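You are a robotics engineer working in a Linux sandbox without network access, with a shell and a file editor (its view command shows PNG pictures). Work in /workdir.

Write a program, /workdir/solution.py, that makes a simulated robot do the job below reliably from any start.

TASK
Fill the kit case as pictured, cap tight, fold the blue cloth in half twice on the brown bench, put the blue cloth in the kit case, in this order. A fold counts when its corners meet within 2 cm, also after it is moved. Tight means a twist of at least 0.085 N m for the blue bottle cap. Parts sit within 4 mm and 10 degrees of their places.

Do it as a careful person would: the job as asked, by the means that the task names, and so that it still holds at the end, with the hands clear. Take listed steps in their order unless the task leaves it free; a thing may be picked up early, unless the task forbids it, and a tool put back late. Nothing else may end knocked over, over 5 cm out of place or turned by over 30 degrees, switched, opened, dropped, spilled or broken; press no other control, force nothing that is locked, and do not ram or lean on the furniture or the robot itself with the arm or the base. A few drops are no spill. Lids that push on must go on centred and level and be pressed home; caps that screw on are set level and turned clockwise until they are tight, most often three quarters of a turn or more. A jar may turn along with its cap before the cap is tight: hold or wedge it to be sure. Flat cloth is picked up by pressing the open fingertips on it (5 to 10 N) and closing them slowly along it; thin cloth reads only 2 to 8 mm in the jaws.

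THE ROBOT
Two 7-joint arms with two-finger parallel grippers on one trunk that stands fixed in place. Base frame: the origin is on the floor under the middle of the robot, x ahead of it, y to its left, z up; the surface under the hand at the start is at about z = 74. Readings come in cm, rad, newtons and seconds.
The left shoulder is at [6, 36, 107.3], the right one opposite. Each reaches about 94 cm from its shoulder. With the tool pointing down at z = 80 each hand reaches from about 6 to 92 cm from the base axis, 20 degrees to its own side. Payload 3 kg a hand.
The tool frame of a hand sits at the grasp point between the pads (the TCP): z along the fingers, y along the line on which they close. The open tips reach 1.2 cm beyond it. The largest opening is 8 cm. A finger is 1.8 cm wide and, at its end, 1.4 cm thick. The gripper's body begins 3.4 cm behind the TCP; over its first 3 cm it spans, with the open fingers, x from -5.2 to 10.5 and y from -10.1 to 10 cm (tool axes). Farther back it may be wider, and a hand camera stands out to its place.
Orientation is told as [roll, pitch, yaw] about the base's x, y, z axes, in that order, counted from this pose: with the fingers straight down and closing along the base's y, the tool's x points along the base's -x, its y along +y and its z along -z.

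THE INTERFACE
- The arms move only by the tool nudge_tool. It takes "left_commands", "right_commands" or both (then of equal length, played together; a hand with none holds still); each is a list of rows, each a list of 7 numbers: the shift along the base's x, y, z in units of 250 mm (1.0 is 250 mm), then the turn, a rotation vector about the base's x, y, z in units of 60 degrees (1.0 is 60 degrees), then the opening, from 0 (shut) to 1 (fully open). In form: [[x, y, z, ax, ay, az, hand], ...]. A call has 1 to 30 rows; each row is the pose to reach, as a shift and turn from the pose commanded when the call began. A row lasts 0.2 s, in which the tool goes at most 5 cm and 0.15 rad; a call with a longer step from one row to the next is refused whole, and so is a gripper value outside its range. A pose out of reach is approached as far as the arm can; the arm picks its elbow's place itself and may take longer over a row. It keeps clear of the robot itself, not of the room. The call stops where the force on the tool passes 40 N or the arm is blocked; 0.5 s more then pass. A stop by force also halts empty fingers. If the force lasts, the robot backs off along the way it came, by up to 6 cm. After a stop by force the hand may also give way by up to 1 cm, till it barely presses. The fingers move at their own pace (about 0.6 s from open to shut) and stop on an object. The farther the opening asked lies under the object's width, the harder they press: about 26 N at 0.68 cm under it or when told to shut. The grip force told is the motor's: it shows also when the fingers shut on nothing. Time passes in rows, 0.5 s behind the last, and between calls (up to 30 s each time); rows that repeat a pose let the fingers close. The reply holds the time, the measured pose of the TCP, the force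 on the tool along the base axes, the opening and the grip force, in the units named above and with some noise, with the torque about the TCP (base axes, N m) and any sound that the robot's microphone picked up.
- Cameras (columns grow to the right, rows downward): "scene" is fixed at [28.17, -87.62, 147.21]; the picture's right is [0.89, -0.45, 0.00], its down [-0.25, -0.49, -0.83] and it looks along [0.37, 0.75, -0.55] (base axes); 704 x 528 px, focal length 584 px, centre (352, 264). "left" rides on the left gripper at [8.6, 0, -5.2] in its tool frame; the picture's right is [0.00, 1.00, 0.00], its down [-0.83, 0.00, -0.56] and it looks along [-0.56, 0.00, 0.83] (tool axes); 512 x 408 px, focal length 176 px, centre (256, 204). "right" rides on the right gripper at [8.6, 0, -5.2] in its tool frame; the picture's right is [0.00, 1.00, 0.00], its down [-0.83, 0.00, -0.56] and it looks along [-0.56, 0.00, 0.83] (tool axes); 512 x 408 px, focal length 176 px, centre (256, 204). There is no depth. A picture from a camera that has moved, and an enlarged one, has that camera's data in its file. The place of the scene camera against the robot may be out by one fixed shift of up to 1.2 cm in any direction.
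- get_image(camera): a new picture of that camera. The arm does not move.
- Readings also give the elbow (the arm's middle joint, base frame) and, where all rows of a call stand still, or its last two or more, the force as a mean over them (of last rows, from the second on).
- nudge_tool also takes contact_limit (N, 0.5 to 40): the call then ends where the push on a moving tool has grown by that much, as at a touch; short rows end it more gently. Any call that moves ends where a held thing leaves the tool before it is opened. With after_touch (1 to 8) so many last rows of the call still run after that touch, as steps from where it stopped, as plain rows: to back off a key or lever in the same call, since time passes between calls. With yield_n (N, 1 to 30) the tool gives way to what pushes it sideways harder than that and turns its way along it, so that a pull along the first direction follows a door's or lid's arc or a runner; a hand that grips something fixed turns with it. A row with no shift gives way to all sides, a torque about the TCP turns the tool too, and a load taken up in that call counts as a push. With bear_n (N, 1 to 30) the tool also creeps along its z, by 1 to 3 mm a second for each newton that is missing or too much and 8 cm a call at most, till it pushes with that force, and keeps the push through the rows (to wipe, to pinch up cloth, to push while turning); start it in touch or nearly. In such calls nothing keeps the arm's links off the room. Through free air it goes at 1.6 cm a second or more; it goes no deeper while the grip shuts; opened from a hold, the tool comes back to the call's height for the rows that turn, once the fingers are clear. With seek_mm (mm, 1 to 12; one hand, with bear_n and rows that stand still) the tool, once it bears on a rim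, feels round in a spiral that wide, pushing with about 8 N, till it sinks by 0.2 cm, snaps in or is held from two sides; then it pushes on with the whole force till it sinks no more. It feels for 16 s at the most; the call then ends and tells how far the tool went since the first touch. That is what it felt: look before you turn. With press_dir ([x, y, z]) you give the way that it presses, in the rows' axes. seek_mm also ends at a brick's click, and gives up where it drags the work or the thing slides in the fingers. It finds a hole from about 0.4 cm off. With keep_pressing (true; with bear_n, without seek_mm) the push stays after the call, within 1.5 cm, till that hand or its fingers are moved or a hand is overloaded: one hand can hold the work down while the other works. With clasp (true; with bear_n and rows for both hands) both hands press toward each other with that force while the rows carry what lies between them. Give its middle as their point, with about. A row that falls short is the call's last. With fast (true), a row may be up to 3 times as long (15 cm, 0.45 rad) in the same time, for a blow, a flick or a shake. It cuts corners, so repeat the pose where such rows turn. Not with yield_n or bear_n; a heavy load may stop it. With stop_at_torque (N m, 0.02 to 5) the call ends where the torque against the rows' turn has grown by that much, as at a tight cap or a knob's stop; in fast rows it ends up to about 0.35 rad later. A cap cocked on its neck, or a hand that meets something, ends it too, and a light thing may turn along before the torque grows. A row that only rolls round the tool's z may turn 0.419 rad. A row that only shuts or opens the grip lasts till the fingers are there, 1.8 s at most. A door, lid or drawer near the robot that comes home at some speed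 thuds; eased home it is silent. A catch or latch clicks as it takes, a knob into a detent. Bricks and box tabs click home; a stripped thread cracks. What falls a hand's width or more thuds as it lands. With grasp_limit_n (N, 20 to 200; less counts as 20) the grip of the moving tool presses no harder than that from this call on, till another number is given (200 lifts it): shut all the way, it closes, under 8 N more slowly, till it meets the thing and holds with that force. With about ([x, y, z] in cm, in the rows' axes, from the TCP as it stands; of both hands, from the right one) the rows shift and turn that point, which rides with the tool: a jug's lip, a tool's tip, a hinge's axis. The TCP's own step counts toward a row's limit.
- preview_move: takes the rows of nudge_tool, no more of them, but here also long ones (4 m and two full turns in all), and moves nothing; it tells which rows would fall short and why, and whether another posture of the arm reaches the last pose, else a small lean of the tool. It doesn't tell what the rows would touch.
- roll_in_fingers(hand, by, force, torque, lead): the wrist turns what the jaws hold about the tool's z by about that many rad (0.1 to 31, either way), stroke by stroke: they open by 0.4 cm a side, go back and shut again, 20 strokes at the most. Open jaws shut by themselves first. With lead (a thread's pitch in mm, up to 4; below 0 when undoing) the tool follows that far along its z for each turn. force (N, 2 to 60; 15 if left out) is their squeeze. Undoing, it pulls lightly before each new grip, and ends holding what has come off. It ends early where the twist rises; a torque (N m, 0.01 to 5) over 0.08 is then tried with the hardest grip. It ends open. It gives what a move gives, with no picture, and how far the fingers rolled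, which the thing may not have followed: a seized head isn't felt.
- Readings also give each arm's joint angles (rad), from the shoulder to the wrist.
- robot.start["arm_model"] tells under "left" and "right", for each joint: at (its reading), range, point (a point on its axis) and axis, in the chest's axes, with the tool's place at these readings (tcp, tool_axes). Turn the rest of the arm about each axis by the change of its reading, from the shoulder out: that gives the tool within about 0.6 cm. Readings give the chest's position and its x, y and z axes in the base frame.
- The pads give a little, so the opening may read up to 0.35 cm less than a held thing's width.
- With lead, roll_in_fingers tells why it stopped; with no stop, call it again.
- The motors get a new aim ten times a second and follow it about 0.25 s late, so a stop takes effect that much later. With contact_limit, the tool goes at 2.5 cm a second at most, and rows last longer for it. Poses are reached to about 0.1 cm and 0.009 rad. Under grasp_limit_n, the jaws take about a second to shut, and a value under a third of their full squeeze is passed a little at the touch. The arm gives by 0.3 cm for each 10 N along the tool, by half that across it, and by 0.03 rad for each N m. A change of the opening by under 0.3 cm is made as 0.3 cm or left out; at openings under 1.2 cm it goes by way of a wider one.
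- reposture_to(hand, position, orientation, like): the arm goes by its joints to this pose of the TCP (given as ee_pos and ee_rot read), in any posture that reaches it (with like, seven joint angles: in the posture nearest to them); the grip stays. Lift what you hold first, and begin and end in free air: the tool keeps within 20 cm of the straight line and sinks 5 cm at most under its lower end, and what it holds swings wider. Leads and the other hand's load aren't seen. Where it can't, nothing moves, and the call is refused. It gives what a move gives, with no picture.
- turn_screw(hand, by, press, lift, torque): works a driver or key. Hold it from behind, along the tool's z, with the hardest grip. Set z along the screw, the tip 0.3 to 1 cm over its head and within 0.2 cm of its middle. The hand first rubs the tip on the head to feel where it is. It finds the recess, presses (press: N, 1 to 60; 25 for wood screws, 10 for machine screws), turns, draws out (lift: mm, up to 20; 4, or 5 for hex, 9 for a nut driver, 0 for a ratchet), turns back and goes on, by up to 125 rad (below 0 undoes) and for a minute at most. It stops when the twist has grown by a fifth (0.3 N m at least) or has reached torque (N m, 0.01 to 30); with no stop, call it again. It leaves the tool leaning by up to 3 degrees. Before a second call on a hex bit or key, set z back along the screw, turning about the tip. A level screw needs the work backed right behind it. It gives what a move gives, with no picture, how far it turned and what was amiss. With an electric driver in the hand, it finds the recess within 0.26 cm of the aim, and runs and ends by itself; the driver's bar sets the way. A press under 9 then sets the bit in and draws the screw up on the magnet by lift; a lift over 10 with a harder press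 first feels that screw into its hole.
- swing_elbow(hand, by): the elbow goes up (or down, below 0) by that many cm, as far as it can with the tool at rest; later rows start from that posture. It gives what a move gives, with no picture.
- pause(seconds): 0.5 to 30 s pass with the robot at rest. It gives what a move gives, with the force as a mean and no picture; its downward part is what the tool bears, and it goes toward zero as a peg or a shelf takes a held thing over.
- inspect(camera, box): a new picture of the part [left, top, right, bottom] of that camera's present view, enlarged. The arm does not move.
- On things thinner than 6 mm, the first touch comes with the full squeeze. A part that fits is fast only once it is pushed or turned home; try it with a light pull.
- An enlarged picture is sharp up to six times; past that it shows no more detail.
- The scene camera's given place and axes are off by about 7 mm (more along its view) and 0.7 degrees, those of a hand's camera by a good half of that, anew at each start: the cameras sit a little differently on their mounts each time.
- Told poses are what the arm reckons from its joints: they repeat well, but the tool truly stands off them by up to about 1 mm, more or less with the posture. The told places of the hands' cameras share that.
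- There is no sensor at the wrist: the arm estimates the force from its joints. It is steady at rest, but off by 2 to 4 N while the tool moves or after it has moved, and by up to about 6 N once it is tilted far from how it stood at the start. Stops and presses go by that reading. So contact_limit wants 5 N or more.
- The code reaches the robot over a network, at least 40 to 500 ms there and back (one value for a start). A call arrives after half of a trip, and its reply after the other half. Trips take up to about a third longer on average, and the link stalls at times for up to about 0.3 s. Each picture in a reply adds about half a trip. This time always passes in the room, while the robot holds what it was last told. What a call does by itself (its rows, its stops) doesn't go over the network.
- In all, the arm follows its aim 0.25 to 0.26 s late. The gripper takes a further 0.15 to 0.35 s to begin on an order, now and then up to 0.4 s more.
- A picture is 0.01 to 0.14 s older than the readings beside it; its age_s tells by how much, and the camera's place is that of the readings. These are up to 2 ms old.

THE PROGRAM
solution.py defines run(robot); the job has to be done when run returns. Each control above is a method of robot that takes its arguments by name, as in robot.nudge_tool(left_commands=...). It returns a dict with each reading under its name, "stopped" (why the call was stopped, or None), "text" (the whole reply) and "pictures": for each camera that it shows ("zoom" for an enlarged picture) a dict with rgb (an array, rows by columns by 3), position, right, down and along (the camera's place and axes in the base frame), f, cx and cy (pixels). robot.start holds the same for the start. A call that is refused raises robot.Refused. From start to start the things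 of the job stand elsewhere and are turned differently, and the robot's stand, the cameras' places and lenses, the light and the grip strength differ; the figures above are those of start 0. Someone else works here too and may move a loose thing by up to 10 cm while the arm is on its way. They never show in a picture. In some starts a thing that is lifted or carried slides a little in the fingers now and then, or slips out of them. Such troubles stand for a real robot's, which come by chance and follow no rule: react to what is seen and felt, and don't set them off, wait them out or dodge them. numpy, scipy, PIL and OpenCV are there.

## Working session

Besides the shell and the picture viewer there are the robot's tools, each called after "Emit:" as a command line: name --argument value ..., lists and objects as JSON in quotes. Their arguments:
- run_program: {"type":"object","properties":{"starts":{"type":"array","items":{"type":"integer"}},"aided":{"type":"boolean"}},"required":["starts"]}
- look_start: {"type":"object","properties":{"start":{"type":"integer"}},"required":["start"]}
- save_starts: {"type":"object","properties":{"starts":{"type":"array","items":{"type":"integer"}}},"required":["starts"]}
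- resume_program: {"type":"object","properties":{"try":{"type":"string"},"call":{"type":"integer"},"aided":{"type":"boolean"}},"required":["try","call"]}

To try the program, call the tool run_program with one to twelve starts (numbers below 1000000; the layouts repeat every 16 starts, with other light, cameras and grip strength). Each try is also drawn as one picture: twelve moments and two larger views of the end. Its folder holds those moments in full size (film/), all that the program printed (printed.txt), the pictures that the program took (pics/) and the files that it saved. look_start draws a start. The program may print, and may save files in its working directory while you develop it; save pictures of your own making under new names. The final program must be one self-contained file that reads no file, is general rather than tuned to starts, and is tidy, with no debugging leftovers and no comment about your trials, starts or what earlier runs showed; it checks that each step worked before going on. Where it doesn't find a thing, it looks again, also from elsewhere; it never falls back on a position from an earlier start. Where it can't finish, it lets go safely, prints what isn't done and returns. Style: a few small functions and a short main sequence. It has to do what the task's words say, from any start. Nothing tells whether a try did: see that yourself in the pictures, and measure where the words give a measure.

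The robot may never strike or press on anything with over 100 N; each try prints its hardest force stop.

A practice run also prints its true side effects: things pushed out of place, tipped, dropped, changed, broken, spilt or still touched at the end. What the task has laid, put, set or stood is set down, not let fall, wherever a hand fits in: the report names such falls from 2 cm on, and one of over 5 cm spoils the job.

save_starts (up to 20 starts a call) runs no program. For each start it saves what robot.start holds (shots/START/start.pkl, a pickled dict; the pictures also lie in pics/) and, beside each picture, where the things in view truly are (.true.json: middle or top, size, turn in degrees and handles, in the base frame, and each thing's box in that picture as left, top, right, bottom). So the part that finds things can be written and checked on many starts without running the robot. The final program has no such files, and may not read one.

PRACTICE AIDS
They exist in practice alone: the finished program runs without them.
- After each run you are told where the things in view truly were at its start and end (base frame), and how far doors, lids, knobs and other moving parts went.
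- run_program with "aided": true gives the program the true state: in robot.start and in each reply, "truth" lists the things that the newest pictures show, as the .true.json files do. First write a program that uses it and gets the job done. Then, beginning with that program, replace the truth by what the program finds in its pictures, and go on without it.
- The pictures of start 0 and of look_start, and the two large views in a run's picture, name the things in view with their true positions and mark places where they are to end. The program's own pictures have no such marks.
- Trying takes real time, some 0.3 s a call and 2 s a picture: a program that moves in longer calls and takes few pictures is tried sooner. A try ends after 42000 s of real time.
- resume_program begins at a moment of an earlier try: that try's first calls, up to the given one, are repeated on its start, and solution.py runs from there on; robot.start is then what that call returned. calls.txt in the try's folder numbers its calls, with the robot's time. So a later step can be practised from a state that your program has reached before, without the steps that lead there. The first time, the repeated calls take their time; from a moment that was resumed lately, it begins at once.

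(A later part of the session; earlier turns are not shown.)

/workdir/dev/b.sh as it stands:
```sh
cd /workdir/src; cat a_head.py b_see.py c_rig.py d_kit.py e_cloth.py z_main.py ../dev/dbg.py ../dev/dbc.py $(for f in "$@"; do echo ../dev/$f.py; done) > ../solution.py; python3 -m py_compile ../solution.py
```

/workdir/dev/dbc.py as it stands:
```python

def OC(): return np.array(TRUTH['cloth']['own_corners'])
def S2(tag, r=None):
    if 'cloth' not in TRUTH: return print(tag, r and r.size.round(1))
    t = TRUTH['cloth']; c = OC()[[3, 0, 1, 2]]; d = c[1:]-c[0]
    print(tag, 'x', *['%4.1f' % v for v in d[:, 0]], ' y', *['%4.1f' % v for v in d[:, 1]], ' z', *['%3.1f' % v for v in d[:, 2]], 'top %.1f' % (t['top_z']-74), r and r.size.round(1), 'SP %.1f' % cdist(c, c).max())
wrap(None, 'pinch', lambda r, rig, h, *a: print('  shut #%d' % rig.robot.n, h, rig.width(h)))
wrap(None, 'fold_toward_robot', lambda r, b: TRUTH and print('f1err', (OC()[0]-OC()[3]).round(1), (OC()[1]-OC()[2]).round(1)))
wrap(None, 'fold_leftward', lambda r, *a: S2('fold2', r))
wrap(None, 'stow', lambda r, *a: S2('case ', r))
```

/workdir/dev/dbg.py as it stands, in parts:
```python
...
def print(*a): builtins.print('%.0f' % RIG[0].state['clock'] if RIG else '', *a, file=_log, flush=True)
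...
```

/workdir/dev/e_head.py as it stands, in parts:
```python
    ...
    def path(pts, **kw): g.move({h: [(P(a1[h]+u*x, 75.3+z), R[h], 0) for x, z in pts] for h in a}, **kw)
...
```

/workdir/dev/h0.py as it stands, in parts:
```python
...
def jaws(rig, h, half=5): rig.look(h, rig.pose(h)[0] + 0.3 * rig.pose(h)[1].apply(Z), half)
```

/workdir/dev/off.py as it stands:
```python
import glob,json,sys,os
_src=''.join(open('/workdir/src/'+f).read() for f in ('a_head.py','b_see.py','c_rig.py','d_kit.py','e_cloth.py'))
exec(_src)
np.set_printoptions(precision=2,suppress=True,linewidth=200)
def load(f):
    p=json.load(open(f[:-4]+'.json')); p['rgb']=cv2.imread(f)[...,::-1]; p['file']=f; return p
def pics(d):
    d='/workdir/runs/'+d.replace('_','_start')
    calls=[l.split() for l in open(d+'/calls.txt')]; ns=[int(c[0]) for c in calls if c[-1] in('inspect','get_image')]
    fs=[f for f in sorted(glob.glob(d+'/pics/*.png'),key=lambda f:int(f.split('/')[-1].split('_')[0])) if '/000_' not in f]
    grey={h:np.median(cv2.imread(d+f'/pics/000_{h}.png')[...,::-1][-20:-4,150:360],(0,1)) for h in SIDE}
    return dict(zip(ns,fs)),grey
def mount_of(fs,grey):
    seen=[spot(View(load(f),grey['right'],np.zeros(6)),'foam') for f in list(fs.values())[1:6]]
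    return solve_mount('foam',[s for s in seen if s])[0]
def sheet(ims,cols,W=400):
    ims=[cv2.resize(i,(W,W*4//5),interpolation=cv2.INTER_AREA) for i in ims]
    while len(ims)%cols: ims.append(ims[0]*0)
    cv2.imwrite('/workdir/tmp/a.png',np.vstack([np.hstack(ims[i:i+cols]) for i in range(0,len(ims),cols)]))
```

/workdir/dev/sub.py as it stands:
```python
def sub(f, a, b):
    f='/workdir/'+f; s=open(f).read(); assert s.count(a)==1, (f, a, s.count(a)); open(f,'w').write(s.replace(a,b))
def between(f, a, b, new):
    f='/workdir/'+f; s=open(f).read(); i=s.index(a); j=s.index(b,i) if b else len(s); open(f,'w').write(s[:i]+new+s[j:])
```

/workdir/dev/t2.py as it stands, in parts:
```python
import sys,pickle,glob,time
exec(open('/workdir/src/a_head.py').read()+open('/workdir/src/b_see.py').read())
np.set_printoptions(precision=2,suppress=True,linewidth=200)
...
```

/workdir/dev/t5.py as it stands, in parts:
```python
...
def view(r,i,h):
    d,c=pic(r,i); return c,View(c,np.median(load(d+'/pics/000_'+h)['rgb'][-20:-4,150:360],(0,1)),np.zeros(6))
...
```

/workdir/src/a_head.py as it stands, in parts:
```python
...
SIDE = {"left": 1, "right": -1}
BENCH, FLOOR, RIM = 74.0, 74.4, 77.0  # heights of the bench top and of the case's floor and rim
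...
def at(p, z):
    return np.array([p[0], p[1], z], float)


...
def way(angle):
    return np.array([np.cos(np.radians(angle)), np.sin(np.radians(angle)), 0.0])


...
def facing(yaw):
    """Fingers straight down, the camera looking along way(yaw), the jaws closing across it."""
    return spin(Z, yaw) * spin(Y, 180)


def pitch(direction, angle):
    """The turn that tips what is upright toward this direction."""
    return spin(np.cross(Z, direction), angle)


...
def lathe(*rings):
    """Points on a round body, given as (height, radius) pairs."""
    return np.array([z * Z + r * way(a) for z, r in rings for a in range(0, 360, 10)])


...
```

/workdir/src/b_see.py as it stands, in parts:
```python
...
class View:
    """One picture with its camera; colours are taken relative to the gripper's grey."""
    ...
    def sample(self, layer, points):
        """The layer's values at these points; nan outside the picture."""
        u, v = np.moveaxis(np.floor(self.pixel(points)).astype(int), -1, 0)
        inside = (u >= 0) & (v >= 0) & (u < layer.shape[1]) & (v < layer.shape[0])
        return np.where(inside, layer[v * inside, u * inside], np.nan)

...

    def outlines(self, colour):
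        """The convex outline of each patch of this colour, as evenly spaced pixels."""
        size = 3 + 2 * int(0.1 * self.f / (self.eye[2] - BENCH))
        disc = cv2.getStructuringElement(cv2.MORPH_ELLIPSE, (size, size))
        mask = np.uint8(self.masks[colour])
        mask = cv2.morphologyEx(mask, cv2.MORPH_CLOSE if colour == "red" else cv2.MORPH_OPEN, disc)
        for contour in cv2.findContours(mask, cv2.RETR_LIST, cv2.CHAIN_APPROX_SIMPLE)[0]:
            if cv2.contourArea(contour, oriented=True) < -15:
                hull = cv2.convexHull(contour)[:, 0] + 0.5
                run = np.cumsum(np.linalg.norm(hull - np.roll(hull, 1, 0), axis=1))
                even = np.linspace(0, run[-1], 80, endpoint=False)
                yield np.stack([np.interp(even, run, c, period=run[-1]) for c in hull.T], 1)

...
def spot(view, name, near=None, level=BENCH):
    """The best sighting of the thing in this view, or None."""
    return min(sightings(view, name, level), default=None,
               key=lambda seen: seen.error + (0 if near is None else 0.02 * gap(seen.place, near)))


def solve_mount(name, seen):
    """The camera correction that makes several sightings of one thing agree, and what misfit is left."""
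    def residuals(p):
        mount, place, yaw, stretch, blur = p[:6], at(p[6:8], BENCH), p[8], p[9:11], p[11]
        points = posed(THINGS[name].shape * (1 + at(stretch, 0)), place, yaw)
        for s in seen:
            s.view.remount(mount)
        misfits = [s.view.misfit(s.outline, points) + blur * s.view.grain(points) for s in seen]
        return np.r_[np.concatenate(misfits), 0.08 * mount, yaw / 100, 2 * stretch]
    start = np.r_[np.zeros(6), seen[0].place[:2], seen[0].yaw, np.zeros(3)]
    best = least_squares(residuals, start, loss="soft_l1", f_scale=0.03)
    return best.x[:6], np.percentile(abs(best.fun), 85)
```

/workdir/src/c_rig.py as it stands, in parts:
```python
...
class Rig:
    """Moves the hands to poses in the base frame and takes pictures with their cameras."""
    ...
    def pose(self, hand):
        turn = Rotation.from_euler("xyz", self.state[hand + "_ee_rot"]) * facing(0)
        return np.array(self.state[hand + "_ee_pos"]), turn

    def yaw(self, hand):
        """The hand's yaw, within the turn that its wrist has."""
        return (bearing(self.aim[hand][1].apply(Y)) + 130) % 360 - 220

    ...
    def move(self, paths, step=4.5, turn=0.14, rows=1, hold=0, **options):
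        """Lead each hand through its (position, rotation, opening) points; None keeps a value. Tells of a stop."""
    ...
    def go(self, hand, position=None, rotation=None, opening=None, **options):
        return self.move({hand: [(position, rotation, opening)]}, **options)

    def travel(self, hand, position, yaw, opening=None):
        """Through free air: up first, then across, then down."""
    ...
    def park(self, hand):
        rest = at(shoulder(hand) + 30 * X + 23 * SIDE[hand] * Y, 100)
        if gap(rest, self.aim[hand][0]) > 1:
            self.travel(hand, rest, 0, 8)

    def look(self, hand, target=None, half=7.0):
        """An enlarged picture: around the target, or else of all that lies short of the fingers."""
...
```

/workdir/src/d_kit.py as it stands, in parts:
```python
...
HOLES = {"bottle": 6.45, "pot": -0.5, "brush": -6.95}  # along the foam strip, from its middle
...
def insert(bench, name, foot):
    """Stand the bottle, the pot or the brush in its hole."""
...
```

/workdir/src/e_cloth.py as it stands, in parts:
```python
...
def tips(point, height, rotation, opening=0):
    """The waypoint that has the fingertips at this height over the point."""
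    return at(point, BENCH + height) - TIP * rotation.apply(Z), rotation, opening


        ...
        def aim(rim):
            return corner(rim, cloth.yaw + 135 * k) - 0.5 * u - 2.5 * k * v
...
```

```bash
cd /workdir && cat > dev/h1.py <<'E'

def run(robot):
    rig = Rig(robot); h = 'left'; rig.aim[h] = (*rig.aim[h][:2], 0)
    pin, R = rig.pose(h); yaw = rig.yaw(h); v, u = way(yaw + 90), way(yaw); R = facing(yaw)
    radius = 10.1; hinge = at(pin, 74) + 10.6 * v
    jaws(rig, h, 9); S2(0)
    for angle, lean in ((15, 0), (30, 0), (50, 0), (70, 0), (90, 0), (110, 10), (130, 25), (150, 25), (165, 20), (176, 10)):
        rig.move({h: [tips(hinge - radius * way(angle)[0] * v, 0.45 + radius * way(angle)[1], pitch(v, lean) * R)]}, step=1.5)
        if angle in (30, 70, 90, 130, 176): rig.look(h, rig.aim[h][0] - 2 * u - 2 * Z, 10); S2(angle)
E
sh dev/b.sh h0 h1
```

```text
(no output)
```

Emit:
resume_program --try "048_start126" --call 67 --aided true

```text
start 126: the program ran to its end; ended at 171 s after 18 calls; force stops 0; side effects: silver cloth is still touched; picture: runs/055_start126/film.png
truly, at the start (base frame, cm): silver dip bottle middle [62.7, 29.0, 77.6], turned -15.0 degrees; red polish pot middle [58.5, 36.8, 76.1], turned 177.0 degrees; round brush middle [51.0, 27.1, 79.2], turned 98.0 degrees; blue bottle cap middle [31.4, 29.9, 74.8], turned -59.0 degrees; white pot lid middle [40.1, 24.7, 74.5], turned -43.0 degrees; blue cloth middle [43.3, 0.8, 74.0], its own corners [[28.4, 17.2, 74.1], [27.0, -13.0, 74.1], [57.3, -15.0, 74.1], [58.7, 15.3, 74.1]], 100% lying open; brown bench top [54.0, -2.0, 74.0], turned -90.0 degrees; kit case top [36.0, -32.0, 74.4], turned -90.0 degrees; brush block middle [51.0, 27.1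, 75.2], turned -82.0 degrees; care kit leaflet middle [70.1, -4.0, 87.3], turned -90.0 degrees; kit case middle [39.0, -32.0, 75.5], turned -90.0 degrees
truly, at the end (base frame, cm): silver dip bottle middle [62.7, 29.0, 77.6], turned -15.0 degrees; red polish pot middle [58.5, 36.8, 76.1], turned 177.0 degrees; round brush middle [51.0, 27.1, 79.2], turned 98.0 degrees; blue bottle cap middle [31.4, 29.9, 74.8], turned -59.0 degrees; white pot lid middle [40.1, 24.7, 74.5], turned -43.0 degrees; blue cloth middle [36.9, 5.5, 74.6], its own corners [[29.5, 13.7, 74.1], [36.0, 10.2, 74.2], [30.9, 6.4, 75.8], [30.5, 13.4, 74.1]], 26% lying open; brown bench top [54.0, -2.0, 74.0], turned -90.0 degrees; kit case top [36.0, -32.0, 74.4], turned -90.0 degrees; brush block middle [51.0, 27.1, 75.2], turned -82.0 degrees; care kit leaflet middle [70.1, -4.0, 87.3], turned -90.0 degrees; kit case middle [39.0, -32.0, 75.5], turned -90.0 degrees
```

Emit:
resume_program --try "051_start19" --call 502 --aided true

```text
start 19: the program ran to its end; ended at 962 s after 18 calls; force stops 1, the hardest at 43 N; side effects: silver cloth is still touched; picture: runs/056_start19/film.png
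truly, at the start (base frame, cm): silver dip bottle middle [39.7, 26.0, 77.6], turned 147.0 degrees; red polish pot middle [69.7, 16.3, 76.2], turned 85.0 degrees; round brush middle [51.9, 34.3, 79.2], turned 119.0 degrees; blue bottle cap middle [64.9, 40.7, 74.8], turned 70.0 degrees; white pot lid middle [40.7, 39.2, 74.5], turned 68.0 degrees; blue cloth middle [57.2, 5.3, 74.0], its own corners [[40.7, 20.2, 74.1], [42.4, -10.0, 74.1], [72.7, -9.0, 74.1], [71.1, 21.2, 74.1]], 100% lying open; brown bench top [64.0, 3.0, 74.0], turned -90.0 degrees; kit case top [46.0, -27.0, 74.4], turned -90.0 degrees; kit case middle [49.0, -27.0, 75.5], turned -90.0 degrees; brush block middle [51.9, 34.3, 75.2], turned -61.0 degrees; care kit leaflet middle [83.7, -9.0, 87.3], turned -94.0 degrees
truly, at the end (base frame, cm): silver dip bottle middle [59.4, -20.3, 78.0], turned 88.0 degrees; red polish pot middle [59.4, -27.2, 76.5], turned 114.0 degrees; round brush middle [59.3, -33.7, 79.1], turned 141.0 degrees; blue bottle cap middle [59.4, -20.3, 81.0], turned -168.0 degrees; white pot lid middle [59.4, -27.2, 78.5], turned 98.0 degrees; blue cloth middle [44.1, 10.8, 74.6], its own corners [[37.1, 19.2, 74.1], [40.1, 17.3, 77.8], [38.0, 11.6, 74.9], [37.3, 18.5, 74.1]], 27% lying open; brown bench top [64.0, 3.0, 74.0], turned -90.0 degrees; kit case top [45.9, -26.7, 74.4], turned -90.0 degrees; brush block middle [51.9, 34.3, 75.2], turned -61.0 degrees; kit case middle [48.9, -26.7, 75.5], turned -90.0 degrees; care kit leaflet middle [83.7, -9.0, 87.3], turned -94.0 degrees
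```

Emit:
resume_program --try "048_start0" --call 67 --aided true

```text
start 0: the program ran to its end; ended at 149 s after 18 calls; force stops 0; side effects: silver cloth is still touched; picture: runs/057_start0/film.png
truly, at the start (base frame, cm): silver dip bottle middle [71.6, 45.4, 77.6], turned 162.0 degrees; red polish pot middle [42.6, 40.7, 76.1], turned 57.0 degrees; round brush middle [70.7, 36.8, 79.2], turned 89.0 degrees; blue bottle cap middle [42.3, 31.1, 74.8], turned 29.0 degrees; white pot lid middle [52.6, 33.1, 74.5], turned 79.0 degrees; blue cloth middle [51.8, 6.5, 74.0], its own corners [[35.5, 21.6, 74.1], [36.8, -8.7, 74.1], [67.1, -8.0, 74.1], [65.9, 22.2, 74.1]], 100% lying open; brown bench top [64.0, 8.0, 74.0], turned -90.0 degrees; kit case top [46.0, -22.0, 74.4], turned -90.0 degrees; brush block middle [70.7, 36.8, 75.2], turned -91.0 degrees; kit case middle [49.0, -22.0, 75.5], turned -90.0 degrees
truly, at the end (base frame, cm): silver dip bottle middle [71.6, 45.4, 77.6], turned 162.0 degrees; round brush middle [70.7, 36.8, 79.2], turned 89.0 degrees; white pot lid middle [52.6, 33.1, 74.5], turned 79.0 degrees; blue cloth middle [44.7, 15.2, 74.8], its own corners [[38.3, 23.6, 74.2], [40.7, 19.0, 79.2], [40.7, 13.6, 74.4], [37.9, 23.3, 74.1]], 27% lying open; brown bench top [64.0, 8.0, 74.0], turned -90.0 degrees; kit case top [46.0, -22.0, 74.4], turned -90.0 degrees; brush block middle [70.7, 36.8, 75.2], turned -91.0 degrees; kit case middle [49.0, -22.0, 75.5], turned -90.0 degrees; care kit leaflet middle [84.4, -3.9, 87.3], turned -85.0 degrees
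```

```bash
cd /workdir && grep shut runs/048_start0/log.txt; cat runs/05[567]_*/log.txt | cut -c1-150; python3 - <<'E'
import sys; sys.path.insert(0,'dev')
from off import *
ims=[]
for d in sorted(glob.glob('runs/05[567]_*')):
    ims+=[cv2.imread(f) for f in sorted(glob.glob(d+'/pics/*.png'),key=lambda f:int(f.split('/')[-1].split('_')[0]))[-6:]]
sheet(ims,6,300)
E
```

```text
80   shut #42 right 0.24
97   shut #50 left 0.22
134   shut #67 left 0.38
177   shut #84 right 0.38
151 0 x -0.8  1.8  1.4  y  0.2 -28.8 -29.3  z 0.0 0.7 0.0 top 2.9 None SP 29.6
156 30 x -0.8  2.3  2.3  y  0.2 -27.0 -28.0  z 0.0 5.9 4.8 top 7.7 None SP 28.8
159 70 x -0.8  3.8  3.0  y  0.2 -13.2 -22.9  z 0.0 10.4 9.4 top 12.0 None SP 25.2
162 90 x -0.8  4.3  2.5  y  0.2 -9.8 -19.3  z 0.0 10.2 9.9 top 12.5 None SP 22.1
165 130 x -0.8  5.1  0.9  y  0.2 -4.1 -11.4  z 0.0 5.2 8.9 top 10.9 None SP 14.7
170 176 x -1.0  5.5  0.4  y  0.3 -3.2 -7.0  z 0.0 0.1 1.7 top 4.7 None SP 7.6
942 0 x -0.1  2.6  2.1  y  0.3 -28.7 -29.4  z 0.0 0.5 0.0 top 2.8 None SP 29.8
947 30 x -0.1  2.8  2.3  y  0.3 -27.0 -28.0  z 0.0 5.9 5.3 top 8.0 None SP 28.9
950 70 x -0.1  3.8  3.3  y  0.3 -21.7 -23.1  z 0.0 10.9 10.1 top 12.7 None SP 25.7
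952 90 x -0.1  3.2  2.6  y  0.3 -17.9 -19.4  z 0.0 12.1 10.8 top 13.6 None SP 22.6
956 130 x -0.2  3.2  0.8  y  0.6 -3.6 -10.8  z 0.0 8.9 9.0 top 11.5 None SP 14.6
961 176 x -0.2  2.8  0.7  y  0.7 -1.3 -6.9  z 0.0 3.7 0.8 top 5.5 None SP 7.7
134 0 x  0.4  2.9  1.8  y  0.3 -29.0 -29.7  z 0.1 0.9 0.0 top 2.7 None SP 30.0
137 30 x  0.4  2.2  3.3  y  0.3 -26.8 -28.4  z 0.1 7.2 3.6 top 8.0 None SP 29.1
140 70 x  0.4  6.0  6.2  y  0.3 -23.2 -23.8  z 0.1 9.3 8.6 top 12.6 None SP 26.2
142 90 x  0.4  6.7  7.1  y  0.3 -19.7 -20.2  z 0.1 9.9 9.3 top 13.4 None SP 23.4
145 130 x  0.4  6.2  6.7  y  0.3 -13.0 -13.5  z 0.1 8.8 8.0 top 11.7 None SP 17.1
149 176 x  0.4  2.8  2.8  y  0.3 -4.3 -9.7  z 0.1 5.1 0.3 top 5.2 None SP 10.3
```

View /workdir/tmp/a.png

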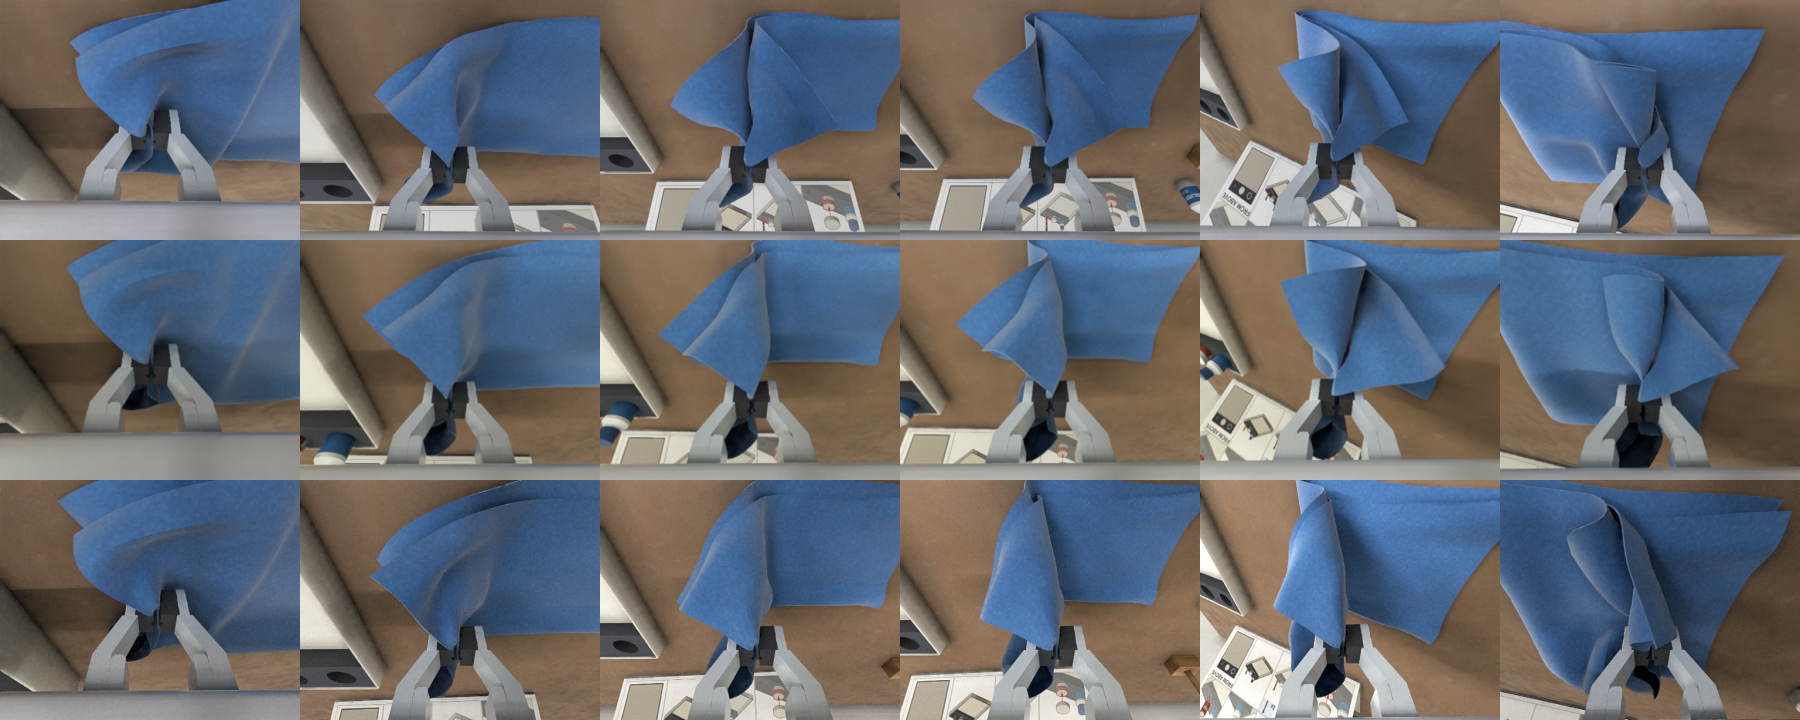

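```bash
cd /workdir && cat > dev/h1.py <<'E'

def J(rig, h): return np.degrees(rig.state[h + '_joint angles']).round()
def run(robot):
    rig = Rig(robot); rig.park('left')
    far, near = 'right', 'left'
    for x0, y0 in ((32, -14), (39, -19), (39, -4), (51, -14)):
        rig.go(far, at((x0 + 12, y0), 90), facing(90)); rig.go(far, at((x0 + 10.5, y0), 80), pitch(X, 17) * facing(180), 0)
        print('far', x0, y0, J(rig, far))
        rig.travel(near, at((x0 - 3, y0 + 22), 92), 0, 5); rig.go(near, at((x0 - 3, y0 + 10), 86), pitch(X, -17) * facing(0))
        for dx, lean, z in ((-3, -17, 86), (0, -17, 80), (0, -8, 80), (0, 0, 80), (0, 8, 80)):
            r = rig.go(near, at((x0 + dx, y0), z), pitch(X, lean) * facing(0), step=2); print('  near', dx, lean, r or J(rig, near))
        rig.go(near, at((x0, y0), 80), pitch(X, -15) * facing(0))
        for y, z, l in ((5, 86, 0), (13, 88, 10), (20, 84, 20), (23, 80, 10)):
            r = rig.move({far: [(at((x0 + 10.5, y0 + y), z), pitch(Y, l) * pitch(X, 15) * facing(180), None)], near: [(at((x0, y0 + y), z), pitch(Y, l) * pitch(X, -15) * facing(0), None)]}, step=2); print('  y', y, r, J(rig, far), J(rig, near))
        rig.move({h: [(at(rig.aim[h][0], 92), None, None)] for h in SIDE})
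        rig.go(near, at((x0 - 3, y0 + 38), 96)); rig.park(near)
E
sh dev/b.sh h1
```

```text
(no output)
```

Emit:
run_program --starts '[1]' --aided true

```text
start 1: the program ran to its end; ended at 151 s after 69 calls; force stops 0; side effects: none; picture: runs/058_start1/film.png
truly, at the start (base frame, cm): silver dip bottle middle [55.4, 30.1, 77.6], turned 78.0 degrees; red polish pot middle [65.5, 22.0, 76.1], turned 85.0 degrees; round brush middle [71.9, 18.4, 79.2], turned 70.0 degrees; blue bottle cap middle [52.2, 22.5, 74.8], turned 43.0 degrees; white pot lid middle [76.3, 31.2, 74.5], turned -166.0 degrees; blue cloth middle [60.6, -1.2, 74.0], its own corners [[44.3, 13.9, 74.1], [45.5, -16.3, 74.1], [75.9, -15.7, 74.1], [74.7, 14.5, 74.1]], 100% lying open; brown bench top [79.0, -2.0, 74.0], turned -90.0 degrees; kit case top [61.0, -32.0, 74.4], turned -90.0 degrees; kit case middle [64.0, -32.0, 75.5], turned -90.0 degrees; brush block middle [71.9, 18.4, 75.2], turned -110.0 degrees
truly, at the end (base frame, cm): silver dip bottle middle [55.4, 30.1, 77.6], turned 78.0 degrees; red polish pot middle [65.5, 22.0, 76.1], turned 85.0 degrees; round brush middle [71.9, 18.4, 79.2], turned 70.0 degrees; blue bottle cap middle [52.2, 22.5, 74.8], turned 43.0 degrees; white pot lid middle [76.3, 31.2, 74.5], turned -166.0 degrees; blue cloth middle [60.6, -1.2, 74.0], its own corners [[44.3, 13.9, 74.1], [45.5, -16.3, 74.1], [75.9, -15.7, 74.1], [74.7, 14.5, 74.1]], 100% lying open; brown bench top [79.0, -2.0, 74.0], turned -90.0 degrees; kit case top [61.0, -32.0, 74.4], turned -90.0 degrees; brush block middle [71.9, 18.4, 75.2], turned -110.0 degrees; kit case middle [64.0, -32.0, 75.5], turned -90.0 degrees; care kit leaflet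 middle [99.2, -2.7, 87.3], turned -89.0 degrees
```

```bash
cd /workdir && cat runs/058_*/log.txt | sed 's/approached as far as the arm can//' | cut -c1-150
```

```text
10 far 32 -14 [   9.   19.   19.  140.    3.   37. -155.]
18   near -3 -17 [ 26.  25.  41. 127. -55.  39. 109.]
21   near 0 -17 [ 85.  30. -21. 127. -17.  19.  83.]
23   near 0 -8 [111.  40. -44. 123.  41.  29.  38.]
23   #9 left hand out of reach, : row 1 (row 1: the arm would meet the other arm; short by 0.0 cm and 0.14 rad)
24   near 0 0 [111.  40. -44. 123.  41.  29.  38.]
24   #10 left hand out of reach, : row 1 (row 1: the arm would meet the other arm; short by 0.0 cm and 0.14 rad)
25   near 0 8 [111.  40. -44. 123.  41.  29.  38.]
28   y 5  [  12.   12.   22.  138.    6.   43. -151.] [127.  32. -60. 137.  32.  25.  43.]
30   y 13  [  21.   19.   23.  122.   -5.   57. -132.] [130.  10. -70. 156.  12.   5.  51.]
32   y 20  [  31.   35.   21.  104.  -13.   69. -120.] [ 62.  10. -18. 168. -15. -23.  63.]
34   y 23  [  30.   39.   21.  105.  -10.   56. -123.] [ 71.  16. -23. 167.  -3. -19.  54.]
36   #17 left hand out of reach, : row 3 (row 3: joint 1, 4 at its end (1 is at the shoulder); short by 3.9 cm and 0.0 rad)
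48 far 39 -19 [   4.   23.   15.  132.   -1.   42. -161.]
59   near -3 -17 [121.  52. -60. 113.  46.  39.  38.]
61   near 0 -17 [112.  58. -53. 108.  50.  35.  35.]
62   near 0 -8 [107.  54. -50. 105.  51.  42.  31.]
62   #26 left hand out of reach, : row 1 (row 1: the arm would meet the other arm; short by 0.0 cm and 0.122 rad)
63   near 0 0 [107.  55. -50. 105.  52.  44.  30.]
63   #27 left hand out of reach, : row 1 (row 1: the arm would meet the other arm; short by 0.0 cm and 0.122 rad)
64   near 0 8 [107.  55. -50. 105.  52.  44.  30.]
67   y 5  [   6.   17.   19.  130.    1.   48. -156.] [119.  48. -61. 119.  48.  37.  31.]
67   #30 left hand out of reach, : row 5 (row 5: the arm would meet the other arm; short by 0.7 cm and 0.017 rad)
70   y 13  [  16.   23.   19.  117.   -8.   60. -139.] [ 81.  15. -28. 140.  -3.  10.  60.]
72   y 20  [  26.   37.   17.  100.  -15.   70. -126.] [ 33.  17.  13. 154.   2. -15.  45.]
74   y 23  [  24.   41.   20.  102.  -12.   58. -129.] [ 55.  21.  -7. 153.  13. -11.  37.]
87 far 39 -4 [  10.   33.   24.  118.   -5.   46. -144.]
95   near -3 -17 [ 85.  14. -31. 143. -24.  17.  78.]
97   near 0 -17 [ 78.  26. -26. 138. -19.   9.  73.]
97   #42 left hand out of reach, : row 2 (row 2: the arm would meet the other arm; short by 0.0 cm and 0.087 rad)
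99   near 0 -8 [ 69.  25. -18. 137. -14.  12.  67.]
99   #43 left hand out of reach, : row 1 (row 1: the arm would meet the other arm; short by 0.0 cm and 0.105 rad)
100   near 0 0 [ 69.  25. -18. 137. -14.  12.  67.]
100   #44 left hand out of reach, : row 1 (row 1: the arm would meet the other arm; short by 0.0 cm and 0.122 rad)
101   near 0 8 [ 69.  25. -18. 137. -14.  12.  67.]
103   y 5  [  13.   29.   26.  113.   -4.   52. -139.] [ 76.  11. -29. 147. -23.  15.  70.]
105   y 13  [  25.   39.   24.   92.  -11.   70. -127.] [ 69.   0. -35. 161. -28.   1.  63.]
108   y 20  [  39.   58.   20.   63.  -16.   87. -120.] [  3.  10.  14. 167. -36. -21.  55.]
110   y 23  [  36.   61.   22.   65.  -14.   74. -122.] [ 23.  15.   1. 168.  -7. -21.  32.]
126 far 51 -14 [   2.   41.   20.  102.   -9.   55. -155.]
135   near -3 -17 [-63. -81. 100. 106.  80.  62.  14.]
136   near 0 -17 [-70. -83. 108. 100.  81.  55.  13.]
136   #59 left hand out of reach, : row 2 (row 2: the arm would meet the other arm; short by 0.0 cm and 0.07 rad)
138   near 0 -8 [-73. -81. 108.  98.  80.  60.  13.]
138   #60 left hand out of reach, : row 1 (row 1: the arm would meet the other arm; short by 0.0 cm and 0.105 rad)
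139   near 0 0 [-73. -81. 108.  98.  80.  60.  13.]
139   #61 left hand out of reach, : row 1 (row 1: the arm would meet the other arm; short by 0.0 cm and 0.122 rad)
140   near 0 8 [-73. -81. 108.  98.  80.  60.  13.]
141   #63 left hand out of reach, : row 4 (row 4: the arm would meet the other arm; short by 1.6 cm and 0.0 rad)
142   y 5 out of reach [   5.   36.   22.  100.   -8.   60. -151.] [-68. -77. 104. 108.  79.  58.   8.]
142   #64 left hand out of reach, : row 1 (row 1: the arm would meet the other arm; short by 0.7 cm and 0.017 rad)
143   y 13 out of reach [   7.   38.   22.   97.   -9.   63. -148.] [-67. -76. 104. 111.  81.  57.   6.]
143   #65 left hand out of reach, : row 1 (row 1: the arm would meet the other arm; short by 1.7 cm and 0.035 rad)
144   y 20 out of reach [  10.   40.   21.   93.  -11.   65. -145.] [-67. -76. 104. 111.  81.  57.   6.]
144   #66 left hand out of reach, : row 1 (row 1: the arm would meet the other arm; short by 1.4 cm and 0.017 rad)
147   y 23 out of reach [  60.   47.  -39.   90.   32.   71. -168.] [-67. -75. 104. 111.  81.  57.   5.]
148   #68 left hand out of reach, : row 1 (row 1: the arm would meet the other arm; short by 4.1 cm and 0.0 rad)
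149   #69 left hand out of reach, : row 2 (row 2: the arm would meet the other arm; short by 3.2 cm and 0.017 rad)
```

```bash
cd /workdir && cat > dev/h1.py <<'E'

def run(robot):
    rig = Rig(robot); h = 'left'; rig.aim[h] = (*rig.aim[h][:2], 0)
    pin, R = rig.pose(h); yaw = rig.yaw(h); v, u = way(yaw + 90), way(yaw); R = facing(yaw)
    radius = 10.1; hinge = at(pin, 74) + 10.6 * v
    def swing(c, *st):
        rig.move({h: [tips(c - radius * way(a)[0] * v, 0.45 + radius * way(a)[1], pitch(v, l) * R) for a, l in st]}, step=1.5); see(st[-1])
    def see(t): rig.look(h, rig.aim[h][0] - 2 * u - 2 * Z, 10); S2(t)
    swing(hinge, (15, -10), (30, -25), (50, -35), (70, -35), (90, -30))
    swing(hinge + .4 * v, (110, -20), (130, -10)); swing(hinge + .4 * v, (150, 0), (165, 5), (176, 10))
    end = rig.aim["left"][0]
    rig.go("left", end + 2 * v + 0.2 * Z, R, 4, rows=4, hold=2); see('open')
    rig.move({"left": [tips(end + 4 * v, 1.2, R, 4)]}, step=1.2); see('swept')
    rig.move({"left": [tips(end + out * v, height, R, 4) for out, height in ((4, 4), (0, 11))]}, step=1.2); rig.look(h); S2('end')
E
sh dev/b.sh h0 h1; cat > dev/lastn.py <<'E'
import sys; sys.path.insert(0,'/workdir/dev')
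from off import *
n,k=int(sys.argv[1]),int(sys.argv[2]); ims=[]
for d in sorted(glob.glob('/workdir/runs/*_*'))[-n:]:
    print(d[14:]); print(''.join(l[:150] for l in open(d+'/log.txt')),end='')
    ims+=[cv2.imread(f) for f in sorted(glob.glob(d+'/pics/*.png'),key=lambda f:int(f.split('/')[-1].split('_')[0]))[-k:]]
sheet(ims,k,min(400,1680//k))
E
```

```text
(no output)
```

Emit:
resume_program --try "048_start126" --call 67 --aided true

```text
start 126: the program ran to its end; ended at 171 s after 14 calls; force stops 0; side effects: none; picture: runs/059_start126/film.png
truly, at the start (base frame, cm): silver dip bottle middle [62.7, 29.0, 77.6], turned -15.0 degrees; red polish pot middle [58.5, 36.8, 76.1], turned 177.0 degrees; round brush middle [51.0, 27.1, 79.2], turned 98.0 degrees; blue bottle cap middle [31.4, 29.9, 74.8], turned -59.0 degrees; white pot lid middle [40.1, 24.7, 74.5], turned -43.0 degrees; blue cloth middle [43.3, 0.8, 74.0], its own corners [[28.4, 17.2, 74.1], [27.0, -13.0, 74.1], [57.3, -15.0, 74.1], [58.7, 15.3, 74.1]], 100% lying open; brown bench top [54.0, -2.0, 74.0], turned -90.0 degrees; kit case top [36.0, -32.0, 74.4], turned -90.0 degrees; brush block middle [51.0, 27.1, 75.2], turned -82.0 degrees; care kit leaflet middle [70.1, -4.0, 87.3], turned -90.0 degrees; kit case middle [39.0, -32.0, 75.5], turned -90.0 degrees
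truly, at the end (base frame, cm): silver dip bottle middle [62.7, 29.0, 77.6], turned -15.0 degrees; red polish pot middle [58.5, 36.8, 76.1], turned 177.0 degrees; round brush middle [51.0, 27.1, 79.2], turned 98.0 degrees; blue bottle cap middle [31.4, 29.9, 74.8], turned -59.0 degrees; white pot lid middle [40.1, 24.7, 74.5], turned -43.0 degrees; blue cloth middle [36.8, 6.0, 74.4], its own corners [[29.4, 13.6, 74.1], [29.9, 13.5, 75.6], [30.7, 12.7, 75.9], [30.4, 13.4, 74.1]], 27% lying open; brown bench top [54.0, -2.0, 74.0], turned -90.0 degrees; kit case top [36.0, -32.0, 74.4], turned -90.0 degrees; brush block middle [51.0, 27.1, 75.2], turned -82.0 degrees; care kit leaflet middle [70.1, -4.0, 87.3], turned -90.0 degrees; kit case middle [39.0, -32.0, 75.5], turned -90.0 degrees
```

Emit:
resume_program --try "051_start19" --call 502 --aided true

```text
start 19: the program ran to its end; ended at 961 s after 14 calls; force stops 0; side effects: none; picture: runs/060_start19/film.png
truly, at the start (base frame, cm): silver dip bottle middle [39.7, 26.0, 77.6], turned 147.0 degrees; red polish pot middle [69.7, 16.3, 76.2], turned 85.0 degrees; round brush middle [51.9, 34.3, 79.2], turned 119.0 degrees; blue bottle cap middle [64.9, 40.7, 74.8], turned 70.0 degrees; white pot lid middle [40.7, 39.2, 74.5], turned 68.0 degrees; blue cloth middle [57.2, 5.3, 74.0], its own corners [[40.7, 20.2, 74.1], [42.4, -10.0, 74.1], [72.7, -9.0, 74.1], [71.1, 21.2, 74.1]], 100% lying open; brown bench top [64.0, 3.0, 74.0], turned -90.0 degrees; kit case top [46.0, -27.0, 74.4], turned -90.0 degrees; kit case middle [49.0, -27.0, 75.5], turned -90.0 degrees; brush block middle [51.9, 34.3, 75.2], turned -61.0 degrees; care kit leaflet middle [83.7, -9.0,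 87.3], turned -94.0 degrees
truly, at the end (base frame, cm): silver dip bottle middle [59.4, -20.3, 78.0], turned 88.0 degrees; red polish pot middle [59.4, -27.2, 76.5], turned 114.0 degrees; round brush middle [59.3, -33.7, 79.1], turned 141.0 degrees; blue bottle cap middle [59.4, -20.3, 81.0], turned -168.0 degrees; white pot lid middle [59.4, -27.2, 78.5], turned 98.0 degrees; blue cloth middle [44.1, 11.1, 74.4], its own corners [[37.1, 19.1, 74.1], [37.2, 18.4, 75.6], [37.6, 17.5, 75.4], [37.3, 18.5, 74.1]], 27% lying open; brown bench top [64.0, 3.0, 74.0], turned -90.0 degrees; kit case top [45.9, -26.7, 74.4], turned -90.0 degrees; brush block middle [51.9, 34.3, 75.2], turned -61.0 degrees; kit case middle [48.9, -26.7, 75.5], turned -90.0 degrees; care kit leaflet middle [83.7, -9.0, 87.3], turned -94.0 degrees
```

Emit:
resume_program --try "048_start0" --call 67 --aided true

```text
start 0: the program ran to its end; ended at 150 s after 14 calls; force stops 0; side effects: none; picture: runs/061_start0/film.png
truly, at the start (base frame, cm): silver dip bottle middle [71.6, 45.4, 77.6], turned 162.0 degrees; red polish pot middle [42.6, 40.7, 76.1], turned 57.0 degrees; round brush middle [70.7, 36.8, 79.2], turned 89.0 degrees; blue bottle cap middle [42.3, 31.1, 74.8], turned 29.0 degrees; white pot lid middle [52.6, 33.1, 74.5], turned 79.0 degrees; blue cloth middle [51.8, 6.5, 74.0], its own corners [[35.5, 21.6, 74.1], [36.8, -8.7, 74.1], [67.1, -8.0, 74.1], [65.9, 22.2, 74.1]], 100% lying open; brown bench top [64.0, 8.0, 74.0], turned -90.0 degrees; kit case top [46.0, -22.0, 74.4], turned -90.0 degrees; brush block middle [70.7, 36.8, 75.2], turned -91.0 degrees; kit case middle [49.0, -22.0, 75.5], turned -90.0 degrees
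truly, at the end (base frame, cm): silver dip bottle middle [71.6, 45.4, 77.6], turned 162.0 degrees; round brush middle [70.7, 36.8, 79.2], turned 89.0 degrees; blue bottle cap middle [42.3, 31.1, 74.8], turned 29.0 degrees; white pot lid middle [52.6, 33.1, 74.5], turned 79.0 degrees; blue cloth middle [44.8, 16.1, 74.6], its own corners [[38.0, 23.6, 74.2], [37.9, 23.3, 74.8], [37.7, 22.7, 74.9], [37.9, 23.3, 74.1]], 26% lying open; brown bench top [64.0, 8.0, 74.0], turned -90.0 degrees; kit case top [46.0, -22.0, 74.4], turned -90.0 degrees; brush block middle [70.7, 36.8, 75.2], turned -91.0 degrees; kit case middle [49.0, -22.0, 75.5], turned -90.0 degrees; care kit leaflet middle [84.4, -3.9, 87.3], turned -85.0 degrees
```

```bash
cd /workdir && python3 dev/lastn.py 3 6
```

```text
059_start126
156 (90, -30) x -0.8  4.1  4.9  y  0.2 -19.1 -18.8  z 0.0 9.7 7.5 top 12.6 None SP 22.1
159 (130, -10) x -0.8  4.0  4.6  y  0.2 -12.1 -12.6  z 0.0 8.3 6.7 top 10.5 None SP 15.6
162 (176, 10) x -0.8  1.8  2.0  y  0.3 -7.5 -8.1  z 0.0 3.6 0.6 top 4.2 None SP 9.0
164 open x -1.0 -0.5  0.3  y  0.2  0.1 -0.7  z 0.0 1.5 1.8 top 3.2 None SP 2.4
166 swept x -1.0 -0.5  0.3  y  0.2  0.1 -0.7  z 0.0 1.5 1.6 top 3.2 None SP 2.2
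170 end x -1.0 -0.5  0.3  y  0.2  0.1 -0.7  z 0.0 1.5 1.8 top 3.2 None SP 2.4
060_start19
942   #3 left hand out of reach, approached as far as the arm can: row 3 (row 3: joint 1, 2 at its end (1 is at the shoulder); short by 1.1 cm and 0.1945 (90, -30) x -0.1  3.0  2.5  y  0.3 -28.1 -29.0  z 0.0 3.0 2.1 top 5.4 None SP 29.5
949 (130, -10) x -0.1  5.2  5.2  y  0.6 -13.0 -12.9  z 0.0 6.8 6.7 top 10.5 None SP 16.1
952 (176, 10) x -0.1  3.2  2.7  y  0.6 -8.8 -9.0  z 0.0 2.0 0.5 top 4.8 None SP 10.2
955 open x -0.2  0.0  0.3  y  0.6 -0.1 -1.0  z 0.0 1.6 1.3 top 2.5 None SP 2.1
956 swept x -0.2 -0.1  0.3  y  0.6 -0.1 -0.9  z 0.0 1.4 1.2 top 2.6 None SP 2.0
960 end x -0.2 -0.1  0.3  y  0.6 -0.1 -1.0  z 0.0 1.5 1.3 top 2.5 None SP 2.1
061_start0
138 (90, -30) x  0.4  6.5  7.3  y  0.3 -19.6 -19.2  z 0.1 8.2 6.8 top 12.1 None SP 22.3
140 (130, -10) x  0.3  6.3  6.9  y  0.3 -13.0 -13.3  z 0.1 6.9 6.2 top 10.0 None SP 16.3
143 (176, 10) x  0.3  2.9  3.2  y  0.4 -6.6 -9.4  z 0.1 5.2 0.2 top 5.3 None SP 10.2
145 open x  0.1  0.0 -0.2  y  0.3  0.0 -0.6  z 0.1 0.7 0.8 top 4.5 None SP 1.2
146 swept x  0.1  0.0 -0.2  y  0.3  0.0 -0.6  z 0.1 0.7 0.8 top 4.5 None SP 1.2
149 end x  0.1  0.0 -0.2  y  0.3  0.0 -0.6  z 0.1 0.7 0.8 top 4.5 None SP 1.2
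```

View /workdir/tmp/a.png

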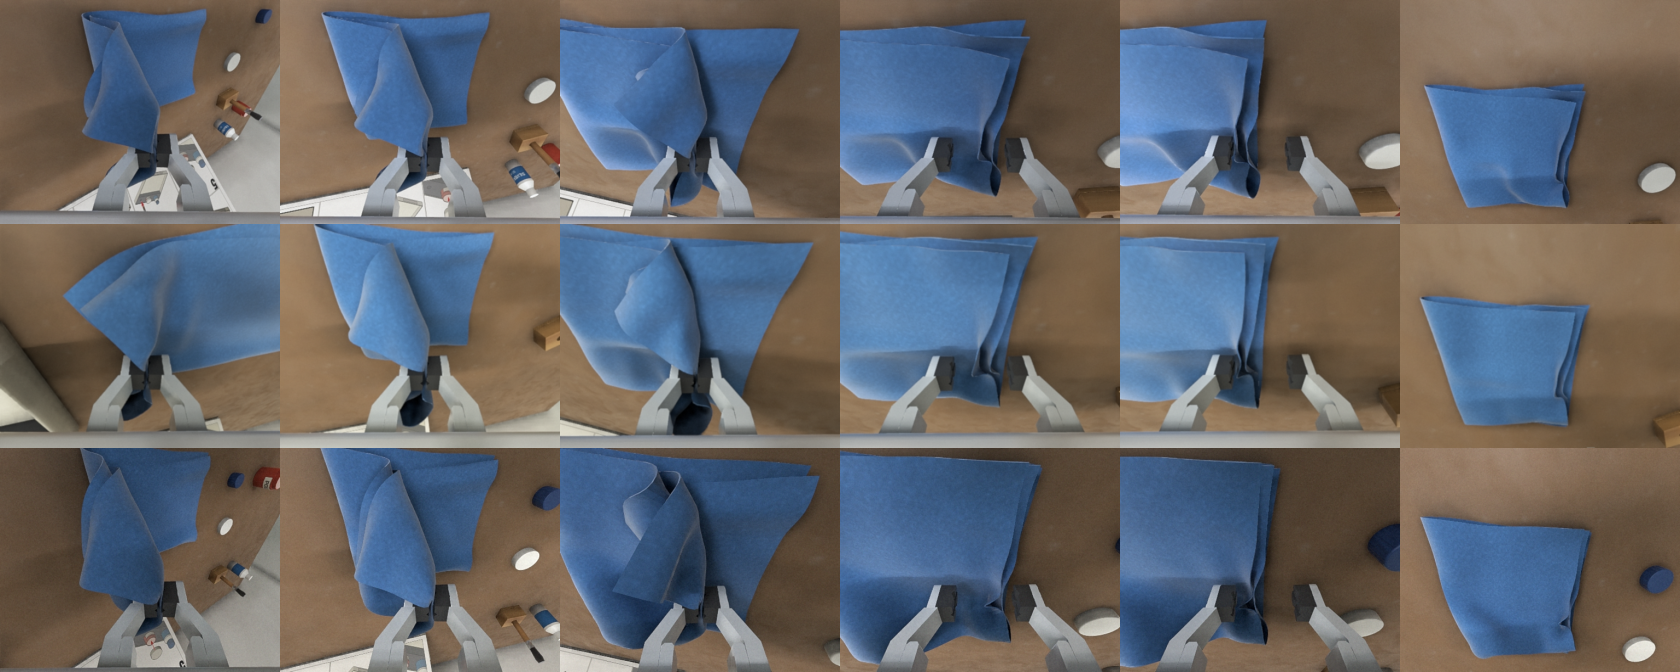

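```bash
cd /workdir/dev && python3 - <<'E'
from sub import *
f='src/b_see.py'
sub(f,'''    def outlines(self, colour):
        """The convex outline of each patch of this colour, as evenly spaced pixels."""
        size = 3 + 2 * int(0.1 * self.f / (self.eye[2] - BENCH))''','''    def outlines(self, colour):
        """The convex outline of each patch of this colour, as evenly spaced pixels."""
        size = 3 + 2 * int((0.3 if colour == "slate" else 0.1) * self.f / (self.eye[2] - BENCH))''')
sub(f,'''def solve_mount(''','''def ring(view, centre, radius):
    """The middle of the hole with this radius near centre, and how clearly its edge shows."""
    for step in (0.1, 0.02):
        centres = centre + np.array([(x, y, 0) for x in range(-6, 7) for y in range(-6, 7)]) * step
        inner, outer = (np.mean([view.sample(view.light, centres[:, None] + lathe((0, radius + k * d))) for d in (0.03, 0.07, 0.12)], 0)
                        for k in (-1, 1))
        contrast = np.nan_to_num(abs(np.log(outer / inner))).clip(max=0.5).mean(1)
        centre = centres[contrast.argmax()]
    return centre, contrast.max()


def solve_mount(''')
E
cat > o1.py <<'E'
from off import *
C={0:(49,-22),1:(64,-32),2:(44,-32),3:(49,-27),4:(49,-27),5:(54,-32),6:(44,-32),7:(39,-27),8:(54,-32),9:(54,-32),10:(49,-22),11:(44,-32),12:(49,-37),13:(54,-32),14:(39,-32),15:(39,-32)}
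A=[];RR=[]
for d in sorted(glob.glob('/workdir/runs/05[01]_*')+glob.glob('/workdir/runs/048_*')):
    s=int(d.split('start')[1]); fs,grey=pics(d[14:17]+f'_{s}'); m=mount_of(fs,grey); T=at(np.array(C[s%16])+(10.35,0),74)
    v=View(load(fs[15]),grey['right'],m); r=spot(v,'foam'); row=[*(r.place-T)[:2],r.yaw,r.error]; rr=[]
    for n,rad in (('bottle',1.9),('pot',2.15),('brush',.72)):
        h=r.place+HOLES[n]*way(r.yaw+90)+2.8*Z; c,q=ring(v,h,rad); row+=[*(c-T)[:2],q]
        rads=rad+np.arange(-.2,.21,.025); rr.append(rads[np.argmax([ring(v,c,x)[1] for x in rads])])
    A.append(row); RR.append(rr)
A=np.array(A); print(A[np.argsort(-A[:,3])[:4]]); print('mean',A.mean(0)); print('std ',A.std(0)); print('min',A.min(0)); print('max',A.max(0)); print(np.mean(RR,0),np.std(RR,0))
E
python3 o1.py
```

```text
[[ 0.01  0.12 -0.41  0.17  0.12  6.55  0.36  0.09 -0.48  0.39  0.06 -7.03  0.45]
 [-0.05 -0.   -0.17  0.14  0.01  6.61  0.36  0.01 -0.42  0.38  0.01 -6.97  0.41]
 [-0.08  0.07 -0.55  0.13  0.02  6.52  0.3  -0.01 -0.47  0.37 -0.05 -7.02  0.44]
 [ 0.   -0.02 -0.1   0.11  0.03  6.51  0.35  0.06 -0.48  0.39  0.05 -7.01  0.43]]
mean [ 0.02  0.   -0.2   0.06  0.07  6.5   0.31  0.07 -0.48  0.35  0.05 -7.    0.42]
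std  [0.05 0.05 0.2  0.03 0.05 0.05 0.04 0.04 0.04 0.03 0.04 0.04 0.03]
min [-0.11 -0.1  -0.66  0.01 -0.01  6.39  0.25 -0.01 -0.54  0.23 -0.05 -7.07  0.3 ]
max [ 0.09  0.12  0.15  0.17  0.18  6.64  0.4   0.13 -0.41  0.39  0.13 -6.87  0.46]
[1.83 1.96 0.59] [0.01 0.03 0.05]
```

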